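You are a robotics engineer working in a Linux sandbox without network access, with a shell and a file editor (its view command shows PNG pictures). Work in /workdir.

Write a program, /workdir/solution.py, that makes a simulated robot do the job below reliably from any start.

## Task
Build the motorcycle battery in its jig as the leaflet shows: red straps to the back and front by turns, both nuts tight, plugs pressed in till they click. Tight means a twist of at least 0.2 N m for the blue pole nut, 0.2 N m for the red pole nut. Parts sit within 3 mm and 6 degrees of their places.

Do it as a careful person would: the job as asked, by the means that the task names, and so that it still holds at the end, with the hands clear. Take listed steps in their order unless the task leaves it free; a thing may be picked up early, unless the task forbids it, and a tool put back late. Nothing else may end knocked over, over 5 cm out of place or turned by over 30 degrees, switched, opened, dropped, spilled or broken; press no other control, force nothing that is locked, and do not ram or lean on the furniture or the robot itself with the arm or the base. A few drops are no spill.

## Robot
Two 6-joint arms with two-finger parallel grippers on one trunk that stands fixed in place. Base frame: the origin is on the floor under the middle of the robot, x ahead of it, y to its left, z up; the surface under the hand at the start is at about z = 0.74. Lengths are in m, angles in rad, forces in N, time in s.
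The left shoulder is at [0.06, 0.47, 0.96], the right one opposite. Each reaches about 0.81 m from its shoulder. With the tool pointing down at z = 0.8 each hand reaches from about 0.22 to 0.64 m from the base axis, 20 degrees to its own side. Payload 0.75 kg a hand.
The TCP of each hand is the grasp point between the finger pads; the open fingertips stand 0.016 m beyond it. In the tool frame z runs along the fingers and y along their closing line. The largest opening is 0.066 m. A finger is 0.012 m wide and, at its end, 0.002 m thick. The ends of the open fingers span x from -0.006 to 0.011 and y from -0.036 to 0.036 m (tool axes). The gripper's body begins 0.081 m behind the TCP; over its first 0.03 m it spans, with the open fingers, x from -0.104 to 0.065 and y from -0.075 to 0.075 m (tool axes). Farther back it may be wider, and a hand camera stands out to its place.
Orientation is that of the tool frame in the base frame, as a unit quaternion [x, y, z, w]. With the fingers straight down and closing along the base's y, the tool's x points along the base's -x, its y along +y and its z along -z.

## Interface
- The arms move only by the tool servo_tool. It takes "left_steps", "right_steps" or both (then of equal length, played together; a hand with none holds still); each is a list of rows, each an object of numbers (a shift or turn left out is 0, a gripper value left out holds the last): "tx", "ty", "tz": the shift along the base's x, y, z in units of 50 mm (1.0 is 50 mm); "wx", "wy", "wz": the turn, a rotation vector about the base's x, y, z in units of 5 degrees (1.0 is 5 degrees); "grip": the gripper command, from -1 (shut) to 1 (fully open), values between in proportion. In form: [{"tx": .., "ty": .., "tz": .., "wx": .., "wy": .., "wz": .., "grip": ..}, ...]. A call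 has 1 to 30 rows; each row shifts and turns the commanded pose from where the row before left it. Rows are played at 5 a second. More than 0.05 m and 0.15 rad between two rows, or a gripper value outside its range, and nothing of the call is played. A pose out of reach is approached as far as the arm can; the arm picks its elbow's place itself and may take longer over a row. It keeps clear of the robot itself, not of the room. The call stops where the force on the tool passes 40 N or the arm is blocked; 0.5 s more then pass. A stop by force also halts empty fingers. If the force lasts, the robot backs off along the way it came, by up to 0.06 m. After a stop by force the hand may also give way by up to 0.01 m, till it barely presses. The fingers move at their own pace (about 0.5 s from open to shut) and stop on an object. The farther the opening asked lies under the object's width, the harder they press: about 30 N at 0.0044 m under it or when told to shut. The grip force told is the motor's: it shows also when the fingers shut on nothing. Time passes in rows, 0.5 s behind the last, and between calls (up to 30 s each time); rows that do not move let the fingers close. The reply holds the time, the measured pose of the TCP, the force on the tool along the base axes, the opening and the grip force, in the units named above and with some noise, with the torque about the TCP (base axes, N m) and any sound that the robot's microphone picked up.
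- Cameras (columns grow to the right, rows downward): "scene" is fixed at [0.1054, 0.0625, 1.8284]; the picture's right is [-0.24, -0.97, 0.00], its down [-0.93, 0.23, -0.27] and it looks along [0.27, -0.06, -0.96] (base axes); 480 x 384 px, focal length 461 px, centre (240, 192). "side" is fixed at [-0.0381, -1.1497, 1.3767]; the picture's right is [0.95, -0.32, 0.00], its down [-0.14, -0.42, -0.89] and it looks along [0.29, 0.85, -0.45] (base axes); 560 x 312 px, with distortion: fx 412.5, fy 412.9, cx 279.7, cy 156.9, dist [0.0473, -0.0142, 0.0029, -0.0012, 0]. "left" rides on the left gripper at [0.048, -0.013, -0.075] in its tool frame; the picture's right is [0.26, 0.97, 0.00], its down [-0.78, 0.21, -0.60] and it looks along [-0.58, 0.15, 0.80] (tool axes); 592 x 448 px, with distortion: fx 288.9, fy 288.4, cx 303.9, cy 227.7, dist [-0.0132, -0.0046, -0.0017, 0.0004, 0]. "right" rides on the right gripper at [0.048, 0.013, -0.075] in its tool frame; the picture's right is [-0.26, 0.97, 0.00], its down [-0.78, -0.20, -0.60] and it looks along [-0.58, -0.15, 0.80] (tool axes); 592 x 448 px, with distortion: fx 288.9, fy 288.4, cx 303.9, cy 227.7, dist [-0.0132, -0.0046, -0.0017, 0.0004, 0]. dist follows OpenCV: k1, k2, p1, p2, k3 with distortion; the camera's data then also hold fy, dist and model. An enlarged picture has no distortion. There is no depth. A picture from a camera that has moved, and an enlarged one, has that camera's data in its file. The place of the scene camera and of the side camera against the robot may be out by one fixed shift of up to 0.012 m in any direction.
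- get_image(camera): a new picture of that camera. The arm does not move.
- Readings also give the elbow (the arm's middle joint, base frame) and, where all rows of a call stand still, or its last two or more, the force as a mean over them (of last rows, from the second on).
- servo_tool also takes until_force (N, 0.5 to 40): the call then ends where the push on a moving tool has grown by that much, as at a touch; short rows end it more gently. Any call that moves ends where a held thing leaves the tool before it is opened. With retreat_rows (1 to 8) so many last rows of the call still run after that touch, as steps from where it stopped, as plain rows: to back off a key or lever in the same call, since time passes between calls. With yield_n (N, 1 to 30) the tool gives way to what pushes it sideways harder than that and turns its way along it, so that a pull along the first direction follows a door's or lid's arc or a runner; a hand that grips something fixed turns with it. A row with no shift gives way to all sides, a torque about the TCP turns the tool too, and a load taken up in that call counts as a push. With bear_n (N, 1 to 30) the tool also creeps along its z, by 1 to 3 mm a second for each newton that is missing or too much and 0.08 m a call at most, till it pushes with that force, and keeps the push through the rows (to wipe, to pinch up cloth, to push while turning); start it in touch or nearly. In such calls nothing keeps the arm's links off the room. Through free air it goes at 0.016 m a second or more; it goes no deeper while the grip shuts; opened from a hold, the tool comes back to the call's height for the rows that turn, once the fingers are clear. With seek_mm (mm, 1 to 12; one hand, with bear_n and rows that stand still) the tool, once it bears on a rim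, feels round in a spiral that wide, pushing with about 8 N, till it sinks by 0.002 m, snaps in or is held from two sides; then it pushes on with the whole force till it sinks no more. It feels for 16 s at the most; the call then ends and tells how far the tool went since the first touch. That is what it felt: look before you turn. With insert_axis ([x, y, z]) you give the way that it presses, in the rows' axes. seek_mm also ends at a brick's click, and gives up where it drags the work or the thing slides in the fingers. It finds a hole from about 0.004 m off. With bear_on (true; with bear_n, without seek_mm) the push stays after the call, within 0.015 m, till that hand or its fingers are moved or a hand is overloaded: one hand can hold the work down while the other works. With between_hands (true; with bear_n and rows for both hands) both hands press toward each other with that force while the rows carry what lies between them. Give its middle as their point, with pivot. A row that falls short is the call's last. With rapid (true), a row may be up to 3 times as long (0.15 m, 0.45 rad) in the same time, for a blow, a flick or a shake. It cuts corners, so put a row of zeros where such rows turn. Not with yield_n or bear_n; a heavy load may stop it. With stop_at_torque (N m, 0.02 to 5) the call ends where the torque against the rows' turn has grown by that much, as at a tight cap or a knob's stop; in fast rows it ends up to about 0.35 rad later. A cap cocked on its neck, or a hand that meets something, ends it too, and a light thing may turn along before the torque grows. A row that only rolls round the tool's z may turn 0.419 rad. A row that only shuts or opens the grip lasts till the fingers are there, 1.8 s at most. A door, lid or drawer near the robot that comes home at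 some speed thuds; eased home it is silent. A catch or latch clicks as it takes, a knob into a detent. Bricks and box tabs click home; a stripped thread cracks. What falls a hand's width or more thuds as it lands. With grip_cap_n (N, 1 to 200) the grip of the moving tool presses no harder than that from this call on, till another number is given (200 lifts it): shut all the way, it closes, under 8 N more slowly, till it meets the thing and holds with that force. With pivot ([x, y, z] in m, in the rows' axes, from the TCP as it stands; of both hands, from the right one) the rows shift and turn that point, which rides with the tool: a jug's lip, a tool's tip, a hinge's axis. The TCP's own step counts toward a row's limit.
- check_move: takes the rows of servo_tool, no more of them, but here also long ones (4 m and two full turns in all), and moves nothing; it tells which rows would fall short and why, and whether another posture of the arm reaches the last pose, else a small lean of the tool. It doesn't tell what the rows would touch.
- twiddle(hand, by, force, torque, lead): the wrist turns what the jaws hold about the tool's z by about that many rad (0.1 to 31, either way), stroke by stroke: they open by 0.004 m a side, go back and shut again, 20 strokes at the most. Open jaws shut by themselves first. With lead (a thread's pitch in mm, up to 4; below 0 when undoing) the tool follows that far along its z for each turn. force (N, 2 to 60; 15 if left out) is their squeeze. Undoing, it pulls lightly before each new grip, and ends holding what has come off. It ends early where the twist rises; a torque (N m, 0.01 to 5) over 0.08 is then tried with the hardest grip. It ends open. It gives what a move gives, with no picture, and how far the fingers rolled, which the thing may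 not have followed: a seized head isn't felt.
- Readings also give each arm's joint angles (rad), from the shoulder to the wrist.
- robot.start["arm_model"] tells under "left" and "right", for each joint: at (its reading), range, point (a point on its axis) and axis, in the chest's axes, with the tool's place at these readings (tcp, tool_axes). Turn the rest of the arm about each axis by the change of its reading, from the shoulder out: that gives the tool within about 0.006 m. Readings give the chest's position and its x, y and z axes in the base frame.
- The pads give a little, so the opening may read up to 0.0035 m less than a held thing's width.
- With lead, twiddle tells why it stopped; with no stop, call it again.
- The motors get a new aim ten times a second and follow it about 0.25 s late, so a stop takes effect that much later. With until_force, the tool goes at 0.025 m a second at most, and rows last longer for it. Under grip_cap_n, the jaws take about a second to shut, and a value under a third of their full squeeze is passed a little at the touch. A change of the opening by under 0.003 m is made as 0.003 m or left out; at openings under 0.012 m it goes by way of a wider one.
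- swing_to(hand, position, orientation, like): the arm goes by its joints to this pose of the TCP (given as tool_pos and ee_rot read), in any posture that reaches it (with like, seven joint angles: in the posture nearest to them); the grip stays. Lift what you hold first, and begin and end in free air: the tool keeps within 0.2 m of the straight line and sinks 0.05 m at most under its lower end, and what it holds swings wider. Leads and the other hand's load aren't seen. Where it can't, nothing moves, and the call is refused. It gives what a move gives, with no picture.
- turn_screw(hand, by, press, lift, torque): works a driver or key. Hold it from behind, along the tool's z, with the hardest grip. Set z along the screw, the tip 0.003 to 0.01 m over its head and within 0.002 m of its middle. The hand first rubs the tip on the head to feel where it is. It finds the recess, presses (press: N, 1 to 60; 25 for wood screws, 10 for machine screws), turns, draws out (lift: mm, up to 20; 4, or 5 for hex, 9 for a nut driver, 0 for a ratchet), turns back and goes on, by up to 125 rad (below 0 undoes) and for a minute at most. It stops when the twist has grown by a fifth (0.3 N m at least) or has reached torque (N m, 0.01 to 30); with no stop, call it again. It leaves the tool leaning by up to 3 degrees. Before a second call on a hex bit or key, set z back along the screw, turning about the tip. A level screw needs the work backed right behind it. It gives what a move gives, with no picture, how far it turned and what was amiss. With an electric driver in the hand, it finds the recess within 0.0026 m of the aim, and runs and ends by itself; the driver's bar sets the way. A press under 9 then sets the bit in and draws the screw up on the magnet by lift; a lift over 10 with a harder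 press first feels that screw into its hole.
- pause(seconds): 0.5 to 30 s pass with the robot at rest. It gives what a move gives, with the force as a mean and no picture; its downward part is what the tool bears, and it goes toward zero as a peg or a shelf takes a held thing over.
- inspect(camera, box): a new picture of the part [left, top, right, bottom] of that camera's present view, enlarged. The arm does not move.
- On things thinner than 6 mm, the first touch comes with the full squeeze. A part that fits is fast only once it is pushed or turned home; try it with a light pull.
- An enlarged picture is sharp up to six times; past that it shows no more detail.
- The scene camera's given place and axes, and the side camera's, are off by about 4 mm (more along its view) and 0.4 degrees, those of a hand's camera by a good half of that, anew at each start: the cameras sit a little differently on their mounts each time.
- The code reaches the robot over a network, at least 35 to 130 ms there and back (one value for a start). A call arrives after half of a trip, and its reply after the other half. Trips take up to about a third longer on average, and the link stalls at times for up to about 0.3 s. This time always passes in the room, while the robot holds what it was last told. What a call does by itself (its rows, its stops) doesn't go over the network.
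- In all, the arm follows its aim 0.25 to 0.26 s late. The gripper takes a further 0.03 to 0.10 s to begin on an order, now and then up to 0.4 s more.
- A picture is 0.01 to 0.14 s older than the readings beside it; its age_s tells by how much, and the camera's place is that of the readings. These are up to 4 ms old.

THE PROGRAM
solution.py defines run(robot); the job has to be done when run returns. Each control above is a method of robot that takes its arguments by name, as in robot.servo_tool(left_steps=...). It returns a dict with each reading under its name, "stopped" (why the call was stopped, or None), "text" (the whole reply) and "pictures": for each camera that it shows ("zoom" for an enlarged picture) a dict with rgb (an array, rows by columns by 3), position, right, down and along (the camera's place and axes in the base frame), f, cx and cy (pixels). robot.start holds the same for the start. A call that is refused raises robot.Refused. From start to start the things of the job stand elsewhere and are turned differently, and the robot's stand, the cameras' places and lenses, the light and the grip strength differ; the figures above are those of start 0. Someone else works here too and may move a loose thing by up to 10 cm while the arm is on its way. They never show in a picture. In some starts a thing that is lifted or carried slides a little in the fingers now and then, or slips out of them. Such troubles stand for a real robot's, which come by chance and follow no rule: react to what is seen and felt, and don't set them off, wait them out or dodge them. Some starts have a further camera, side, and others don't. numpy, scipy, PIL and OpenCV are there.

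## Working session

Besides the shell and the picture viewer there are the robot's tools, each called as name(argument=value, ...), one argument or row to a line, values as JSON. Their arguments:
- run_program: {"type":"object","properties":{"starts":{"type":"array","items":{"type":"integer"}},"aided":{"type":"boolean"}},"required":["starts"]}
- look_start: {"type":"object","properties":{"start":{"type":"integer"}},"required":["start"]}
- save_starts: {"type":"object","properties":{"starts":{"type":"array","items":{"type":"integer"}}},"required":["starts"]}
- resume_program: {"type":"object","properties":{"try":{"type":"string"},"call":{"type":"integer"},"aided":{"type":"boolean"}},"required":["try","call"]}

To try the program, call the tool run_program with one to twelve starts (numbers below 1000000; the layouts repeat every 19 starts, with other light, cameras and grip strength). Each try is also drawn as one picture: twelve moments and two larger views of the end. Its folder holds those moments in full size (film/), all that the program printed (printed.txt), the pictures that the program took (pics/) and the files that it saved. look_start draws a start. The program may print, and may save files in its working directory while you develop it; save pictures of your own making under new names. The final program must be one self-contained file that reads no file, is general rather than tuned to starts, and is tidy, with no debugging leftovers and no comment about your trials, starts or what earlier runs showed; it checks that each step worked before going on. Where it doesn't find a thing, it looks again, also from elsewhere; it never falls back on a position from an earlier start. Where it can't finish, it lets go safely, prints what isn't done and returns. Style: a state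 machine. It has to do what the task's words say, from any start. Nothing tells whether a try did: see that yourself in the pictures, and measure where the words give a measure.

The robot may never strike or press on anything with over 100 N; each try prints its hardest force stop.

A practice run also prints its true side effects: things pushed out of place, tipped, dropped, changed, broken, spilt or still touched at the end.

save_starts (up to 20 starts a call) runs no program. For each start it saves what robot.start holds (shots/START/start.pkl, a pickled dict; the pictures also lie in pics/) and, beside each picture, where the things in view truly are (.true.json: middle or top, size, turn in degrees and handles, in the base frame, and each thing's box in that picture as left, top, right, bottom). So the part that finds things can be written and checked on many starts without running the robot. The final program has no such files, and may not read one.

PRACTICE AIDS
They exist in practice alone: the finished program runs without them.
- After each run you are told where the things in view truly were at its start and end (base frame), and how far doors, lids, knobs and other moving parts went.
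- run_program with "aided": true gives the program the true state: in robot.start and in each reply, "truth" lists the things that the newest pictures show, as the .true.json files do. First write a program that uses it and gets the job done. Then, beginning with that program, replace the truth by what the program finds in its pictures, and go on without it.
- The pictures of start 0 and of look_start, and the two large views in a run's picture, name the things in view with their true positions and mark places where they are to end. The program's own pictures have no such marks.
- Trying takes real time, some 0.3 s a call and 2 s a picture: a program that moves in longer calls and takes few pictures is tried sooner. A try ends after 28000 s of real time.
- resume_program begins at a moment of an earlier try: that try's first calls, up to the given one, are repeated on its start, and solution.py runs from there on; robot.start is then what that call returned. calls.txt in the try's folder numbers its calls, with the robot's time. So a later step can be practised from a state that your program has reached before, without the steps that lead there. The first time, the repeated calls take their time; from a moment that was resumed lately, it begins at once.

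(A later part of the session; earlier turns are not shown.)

View /workdir/pics/s.png

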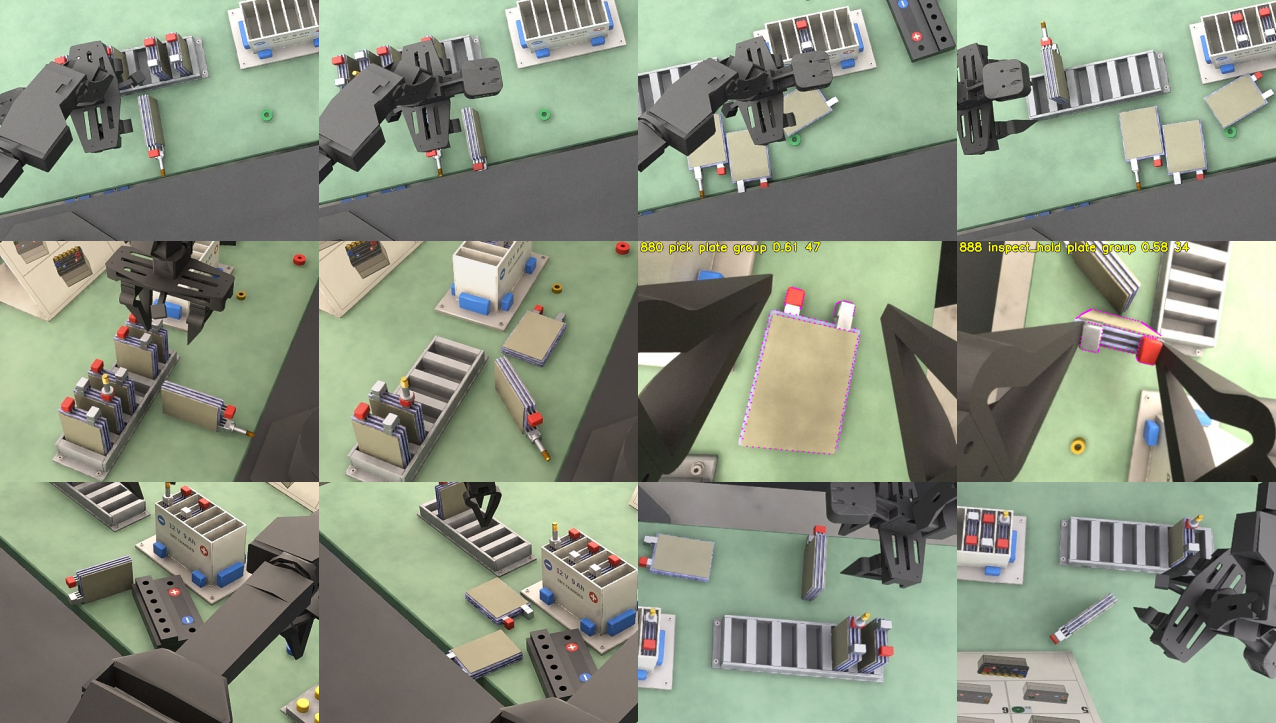

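```bash
cd /workdir; wc -l src/*.py dev/*.py; cat src/s1_geometry.py src/s2_arm.py
```

```text
   164 src/s1_geometry.py
   243 src/s2_arm.py
   259 src/s3_vision.py
   230 src/s4_models.py
   203 src/s5_look.py
   329 src/s6_plan.py
   275 src/s7_skills.py
   321 src/s8_job.py
    27 dev/b1.py
    15 dev/b2.py
    56 dev/ba1.py
    66 dev/base.py
    16 dev/cal1.py
     9 dev/cal2.py
    33 dev/cal3.py
    40 dev/dry.py
    24 dev/e1.py
    48 dev/e2.py
    17 dev/e3.py
    16 dev/e4.py
    18 dev/e5.py
    11 dev/e6.py
    21 dev/e7.py
     9 dev/ed.py
    24 dev/fing.py
    15 dev/fr.py
    12 dev/fs.py
    43 dev/lib.py
    40 dev/m1.py
    33 dev/m2.py
     8 dev/off.py
    35 dev/p1.py
    22 dev/refine.py
    12 dev/show.py
    15 dev/t.py
   156 dev/vis0.py
   126 dev/w.py
   104 dev/wrap.py
    16 dev/x1.py
    19 dev/x10.py
    20 dev/x11.py
     5 dev/x2.py
    26 dev/x3.py
    41 dev/x30.py
    15 dev/x31.py
    24 dev/x4.py
    37 dev/x5.py
    36 dev/x6.py
    29 dev/x7.py
    13 dev/x8.py
    25 dev/x9.py
  3401 total
import enum
import functools
import itertools
from collections import Counter, namedtuple

import cv2
import numpy as np
from numpy.lib.stride_tricks import sliding_window_view
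from scipy.linalg import block_diag
from scipy.ndimage import distance_transform_edt, gaussian_filter1d, maximum_filter1d
from scipy.spatial import ConvexHull
from scipy.spatial.transform import Rotation

MM = 0.001
DEG = np.pi / 180
UP = np.array([0.0, 0.0, 1.0])
TABLE = 0.74


# ---------------------------------------------------------------- geometry

def rot_y(a):
    return np.array([[np.cos(a), 0, np.sin(a)], [0, 1, 0], [-np.sin(a), 0, np.cos(a)]])


def rot_z(a):
    return np.array([[np.cos(a), -np.sin(a), 0], [np.sin(a), np.cos(a), 0], [0, 0, 1]])


def rot(vector):
    return cv2.Rodrigues(np.array(vector, float))[0]


def rotvec(R):
    return Rotation.from_matrix(R).as_rotvec()


def unit(v):
    return v / (np.linalg.norm(v, axis=-1, keepdims=True) + 1e-12)


def skew(v):
    return np.array([[0, -v[2], v[1]], [v[2], 0, -v[0]], [-v[1], v[0], 0]])


def frame(position=(0, 0, 0), R=None):
    T = np.eye(4)
    T[:3, 3] = position
    if R is not None:
        T[:3, :3] = R
    return T


def inverse(T):
    return frame(-T[:3, :3].T @ T[:3, 3], T[:3, :3].T)


def apply(T, points):
    return np.asarray(points) @ T[:3, :3].T + T[:3, 3]


def moved(T, shift):
    return frame(shift) @ T


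def raised(T, height):
    return moved(T, height * UP)


def twist(x):
    return frame(x[:3], rot(x[3:]))


def untwist(T):
    return np.r_[T[:3, 3], rotvec(T[:3, :3])]


def adjoint(T):
    """Carries a twist from T's own axes into those of its parent."""
    R = T[:3, :3]
    return np.block([[R, skew(T[:3, 3]) @ R], [np.zeros((3, 3)), R]])


def difference(A, B):
    """Shift and turn, in world axes, that lead from frame B to frame A."""
    return np.r_[A[:3, 3] - B[:3, 3], rotvec(A[:3, :3] @ B[:3, :3].T)]


def blend(A, B, t):
    d = difference(B, A) * t
    return frame(A[:3, 3] + d[:3], rot(d[3:]) @ A[:3, :3])


def tilt_of(T):
    return np.arccos(np.clip(T[2, 2], -1, 1))


def hand_axes(yaw, lean):
    """Fingers down and closing level; a positive lean lays the hand over toward its camera."""
    return rot_z(yaw) @ rot_y(np.pi - lean)


def spread(shift, turn):
    """Covariance of a pose from its standard deviations, each a number or three."""
    return np.diag(np.r_[np.broadcast_to(shift, 3), np.broadcast_to(turn, 3)] ** 2)


def carried(T, covariance):
    """A covariance given in T's own axes, told in those of its parent."""
    return adjoint(T) @ covariance @ adjoint(T).T


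def turned_about(point, R):
    return frame(point, R) @ frame(-np.asarray(point))


class Solid:
    """The convex hull of some points."""

    def __init__(self, points):
        self.points = np.array(points, float).reshape(-1, 3)
        hull = ConvexHull(self.points)
        planes, self.triangles = hull.equations, self.points[hull.simplices]
        self.planes = planes[np.unique(np.round(planes, 5), axis=0, return_index=True)[1]]

    def distance(self, points):
        return (points @ self.planes[:, :3].T + self.planes[:, 3]).max(-1)

    def cloud(self, spacing=4 * MM):
        """Points all over its surface."""
        points = []
        for a, b, c in self.triangles:
            n = int(np.linalg.norm([a - b, b - c, c - a], axis=1).max() / spacing) + 1
            i, j = np.triu_indices(n + 1)
            points.append(a + np.outer(i / n, b - a) + np.outer(1 - j / n, c - a))
        points = np.concatenate(points)
        return points[np.unique(np.round(points / spacing), axis=0, return_index=True)[1]]

    def hides(self, points, eye, margin=0.0):
        a = points @ self.planes[:, :3].T + self.planes[:, 3] - margin
        b = self.planes[:, :3] @ eye + self.planes[:, 3] - margin
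        with np.errstate(divide='ignore', invalid='ignore'):
            t = a / (a - b)
        enter = np.where(a > 0, np.where(b > 0, 2, t), 0).max(1)
        leave = np.where((b > 0) & (a <= 0), t, 1).min(1)
        return enter < leave


def box(low, high):
    return Solid(list(itertools.product(*zip(low, high))))


def polygon(x, y, z, radius, corners=24):
    a = np.arange(corners) * 2 * np.pi / corners
    return np.c_[x + radius * np.cos(a), y + radius * np.sin(a), np.full(corners, z)]


def oblong(x, y, z):
    return np.array([(x[0], y[0], z), (x[1], y[0], z), (x[1], y[1], z), (x[0], y[1], z)])


def column(x, y, radius, bottom, top):
    return Solid([polygon(x, y, z, radius, 12) for z in (bottom, top)])


# ---------------------------------------------------------------- one arm

UPPER_ARM, ELBOW_ANGLE, FOREARM, HAND = 0.30585, 0.19595, 0.3, 0.1997
MAX_OPENING = 0.066
FRICTION = np.array([3.2, 12.0, 6.5, 2.6, 3.0, 2.4]) * 1e-3     # rad by which each joint trails
DROOP = np.array([0, 2.6, 2.0, 10.0, 8.0, 0]) * 1e-3            # rad by which it sinks for each N m

# What the readings leave out: joint offsets, sag, stand, link lengths and camera mount.
OFFSET, SAG, STAND, LENGTH, MOUNT = np.s_[0:6], np.s_[6:12], np.s_[12:15], np.s_[15:17], np.s_[17:23]
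ERROR_SIZES = np.r_[[0.04] * 6, 1e-6, 0.002, 0.003, 0.01, 0.012, 1e-6, [0.012] * 3, [0.002] * 2,
                    0.003, 0.003, 0.004, [0.005] * 3]


class Lost(Exception):
    """The part is no longer between the fingers."""


class Blocked(Exception):
    """The hand did not get where it was sent."""


class Arm:
    """Kinematics, calibration and motion of one arm. Poses are true poses, not read ones."""

    def __init__(self, robot, name):
        self.robot, self.name = robot, name
        self.side = -1 if name == 'left' else 1
        start = robot.start
        self.shoulder = np.add(start['chest position'], start['arm_model'][name]['point'][1])
        self.errors = np.zeros(len(ERROR_SIZES))
        self.doubt = np.diag(ERROR_SIZES ** 2)
        self.sightings = []
        self.lag = np.zeros(6)
        self.clicked = False
        self.read(start)
        self.mount = inverse(self.chain(self.q)[0]) @ told_pose(start['pictures'][name])
        self.lens = self.mount

    def chain(self, q, stretch=(0, 0)):
        """The tool's pose, and a point on and the axis of each joint."""
        waist = rot_z(self.side * q[0])
        elbow = self.shoulder + waist @ rot_y(q[1] + ELBOW_ANGLE)[:, 2] * (UPPER_ARM + stretch[0])
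        forearm = waist @ rot_y(q[1] + q[2])
        wrist = elbow + forearm[:, 2] * (FOREARM + stretch[1])
        fork = forearm @ rot_z(self.side * q[3])
        R = fork @ rot_y(q[4]) @ rot_z(self.side * q[5])
        points = np.array([self.shoulder, self.shoulder, elbow, wrist, wrist, wrist])
        axes = np.array([self.side * UP, waist[:, 1], waist[:, 1],
                         self.side * forearm[:, 2], fork[:, 1], self.side * R[:, 2]])
        return frame(wrist + R[:, 2] * HAND, R), points, axes

    def jacobian(self, q, point):
        _, points, axes = self.chain(q)
        return np.c_[np.cross(axes, point - points), axes].T

    def weight_torques(self, q):
        tool, points, axes = self.chain(q)
        centres = np.array([0.3 * points[1] + 0.7 * points[2], 0.4 * points[2] + 0.6 * points[3],
                            apply(tool, (-0.012, 0, -0.12))])
        borne = np.array([[8, 7, 7.4]] * 2 + [[0, 7, 7.4]] + [[0, 0, 7.4]] * 3)
        levers = borne @ centres - borne.sum(1)[:, None] * points
        return levers[:, 0] * axes[:, 1] - levers[:, 1] * axes[:, 0]

    def solve(self, tool):
        """The joint angles of the ideal arm for a pose; one too far is approached."""
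        wrist = tool[:3, 3] - tool[:3, 2] * HAND - self.shoulder
        d = min(np.linalg.norm(wrist), UPPER_ARM + FOREARM - 0.003)
        heading = np.arctan2(wrist[1], wrist[0])
        fall = np.arctan2(np.hypot(*wrist[:2]), wrist[2])
        upper = fall - np.arccos((UPPER_ARM ** 2 + d * d - FOREARM ** 2) / (2 * UPPER_ARM * d))
        lower = fall + np.arccos((FOREARM ** 2 + d * d - UPPER_ARM ** 2) / (2 * FOREARM * d))
        M = (rot_z(heading) @ rot_y(lower)).T @ tool[:3, :3]
        return np.array([self.side * heading, upper - ELBOW_ANGLE, lower - upper + ELBOW_ANGLE,
                         self.side * np.arctan2(M[1, 2], M[0, 2]), np.arccos(np.clip(M[2, 2], -1, 1)),
                         self.side * np.arctan2(M[2, 1], -M[2, 0])])

    def bend(self, q):
        return self.errors[OFFSET] + self.errors[SAG] * self.weight_torques(q)

    def camera(self, q=None):
        q = self.q if q is None else q
        flange = self.chain(q + self.bend(q), self.errors[LENGTH])[0]
        return moved(flange, self.errors[STAND]) @ twist(self.errors[MOUNT]) @ self.mount

    def tool(self, q=None):
        return self.camera(q) @ inverse(self.lens)

    def flange(self, tool):
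        return moved(tool @ self.lens @ inverse(twist(self.errors[MOUNT]) @ self.mount), -self.errors[STAND])

    def joints_for(self, tool):
        """The joint readings at which the tool truly has this pose."""
        flange = self.flange(tool)
        q = self.solve(flange)
        q = self.solve(moved(flange, self.chain(q)[0][:3, 3] - self.chain(q, self.errors[LENGTH])[0][:3, 3]))
        return q - self.bend(q - self.errors[OFFSET])

    def stretch(self, tool):
        """How far the wrist is from the shoulder."""
        flange = self.flange(tool)
        return np.linalg.norm(flange[:3, 3] - flange[:3, 2] * HAND - self.shoulder) - self.errors[LENGTH].sum()

    def strain(self, tool):
        """0 for an easy pose, 1 or more for one at the arm's limits."""
        stretch = self.stretch(tool)
        if not 0.2 < stretch < 0.6:
            return 9.0
        q = self.joints_for(tool)
        return max(0, (stretch - 0.55) / 0.048, (abs(q[3]) - 1.3) / 0.6, (0.55 - q[4]) / 0.3,
                   (q[4] - 2.0) / 0.13, (abs(q[5]) - 2.6) / 0.35, (q[2] - 2.6) / 0.3)

    # Calibration

    def sensitivity(self, q):
        """How the camera shifts and turns, in world axes, with each of the errors."""
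        flange, points, axes = self.chain(q + self.bend(q))
        eye = apply(flange, self.mount[:3, 3])
        joints = self.jacobian(q + self.bend(q), eye)
        shifts = np.c_[np.eye(3), unit(points[2] - points[1]), unit(points[3] - points[2])]
        return np.c_[joints, joints * self.weight_torques(q), np.r_[shifts, 0 * shifts],
                     adjoint(moved(flange, -eye))]

    def calibrate(self):
        """Fits the errors to the sightings: joint readings, the camera's pose seen there, its covariance."""
        for _ in range(3):
            information = np.diag(ERROR_SIZES ** -2.0)
            pull = -information @ self.errors
            for q, camera, covariance in self.sightings:
                miss = difference(camera, self.camera(q))
                weight = np.linalg.inv(covariance + spread(0.4 * MM, 0.1 * DEG))
                if len(self.sightings) > 4:
                    weight = weight / (1 + miss @ weight @ miss / 30)
                J = self.sensitivity(q)
                information += J.T @ weight @ J
                pull += J.T @ weight @ miss
            self.errors += np.linalg.solve(information, pull)
        self.doubt = np.linalg.inv(information)

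    def camera_covariance(self):
        J = self.sensitivity(self.q)
        return J @ self.doubt @ J.T + spread(0.5 * MM, 0.15 * DEG)

    # Motion

    def read(self, reply):
        """Takes the joint angles that agree best with the readings of the joints and of the tool."""
        self.reply = reply
        q = np.delete(np.array(reply[self.name + '_joint angles'], float), 2)
        tool = frame(reply[self.name + '_tool_pos'], Rotation.from_quat(reply[self.name + '_ee_rot']).as_matrix())
        trust = np.repeat([1 / 0.13, 1 / 0.9], 3)
        A = np.r_[self.jacobian(q, tool[:3, 3]) * trust[:, None], np.eye(6) / 0.6]
        self.q = q + np.linalg.lstsq(A, np.r_[difference(tool, self.chain(q)[0]) * trust, np.zeros(6)], rcond=None)[0]
        self.opening = reply[self.name + '_opening']
        self.force = np.array(reply[self.name + '_contact_force'])
        self.torque = np.array(reply[self.name + '_torque'])

    def command(self, q, lag):
        return self.chain(q + lag - DROOP * self.weight_torques(q))[0]

    def rows_between(self, A, B):
        step = difference(B, A)
        count = int(max(np.linalg.norm(step[:3]) / 0.048, np.linalg.norm(step[3:]) / 0.145)) + 1
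        values = np.r_[step[:3] / 0.05, step[3:] / (5 * DEG)] / count
        return [dict(zip(('tx', 'ty', 'tz', 'wx', 'wy', 'wz'), map(float, values))) for _ in range(count)]

    def servo(self, rows, **options):
        """Tells whether all rows were played."""
        self.read(self.robot.servo_tool(**{self.name + '_steps': rows}, **options))
        text = self.reply['text']
        self.clicked |= any(sound in text.partition('heard')[2] for sound in ('snap', 'click'))
        if not self.reply['stopped'] and 'out of reach' not in text:
            return True
        self.lag = np.zeros(6)
        if 'left the tool' in text:
            raise Lost
        return False

    def play(self, path, touching=False, **options):
        """Passes through joint readings, a row each, leading every joint by what it trails."""
        q, lag, way = self.q.copy(), self.lag.copy(), np.zeros(6)
        last = self.command(q, lag)
        rows = []
        for target in path:
            moving = np.abs(target - q) > 0.0008
            way = np.where(moving, np.sign(target - q), way)
            lag = np.where(way != 0, way * FRICTION, np.clip(lag, -FRICTION, FRICTION))
            q = np.where(moving, target, q)
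            aim = self.command(q, lag)
            rows += self.rows_between(last, aim)
            last = aim
        for k in range(0, len(rows), 30):
            if not self.servo(rows[k:k + 30], **options):
                return False
        self.lag = lag + q - self.q
        if not touching:
            self.lag = np.clip(self.lag, -FRICTION, FRICTION)
        return True

    def line(self, goal, step=0.03, start=None):
        """Joint readings along the straight way to a pose."""
        start = self.tool() if start is None else start
        d = difference(goal, start)
        count = int(max(np.linalg.norm(d[:3]) / step, np.linalg.norm(d[3:]) / (4 * step))) + 1
        return [self.joints_for(blend(start, goal, k / count)) for k in range(1, count + 1)]

    def sweep(self, goal, low=np.zeros(3), **options):
        """A long way by the joints, on which a point of the tool does not sink below the straight line."""
        q0, q1 = self.q, self.joints_for(goal)
        A, B = self.chain(q0)[0], self.chain(q1)[0]
        turns = np.abs(q1 - q0)
        count = int(max(np.linalg.norm(B[:3, 3] - A[:3, 3]) / 0.036, turns[3:].sum() / 0.2, turns.max() / 0.13)) + 2
        path = []
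        for t in np.arange(1, count + 1) / count:
            q = (1 - t) * q0 + t * q1
            tool = self.chain(q)[0]
            dip = ((1 - t) * apply(A, low) + t * apply(B, low) - apply(tool, low))[2]
            path.append(np.r_[self.solve(raised(tool, dip))[:3], q[3:]] if dip > 0.002 else q)
        return self.play(path + path[-1:] * 2, **options)

    def go(self, goal, step=0.03, rest=1, **options):
        path = self.line(goal, step)
        return self.play(path + path[-1:] * rest, **options)

    def grip(self, opening, **options):
        """Moves the fingers alone."""
        row = {'grip': float(np.clip(2 * opening / MAX_OPENING - 1, -1, 1))}
        before = self.q
        self.servo([row], **options)
        self.lag += before - self.q

    def align(self, goal, allowed, point=np.zeros(3), tries=6):
        """Corrects the pose till a point of the tool is within the allowed shifts and turns of its place."""
        for attempt in range(tries + 1):
            now = self.tool() @ frame(point)
            miss = difference(goal @ frame(point), now) / allowed
            if np.hypot(*miss[:2]) < 1 and np.abs(miss).max() < 1:
                return True
            if attempt < tries:
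                A = np.r_[self.jacobian(self.q, now[:3, 3]) / allowed[:, None], np.diag(0.15 / 0.003 * FRICTION / 0.004)]
                self.play([self.q + np.linalg.lstsq(A, np.r_[miss, np.zeros(6)], rcond=None)[0]] * 2)
        return False
```

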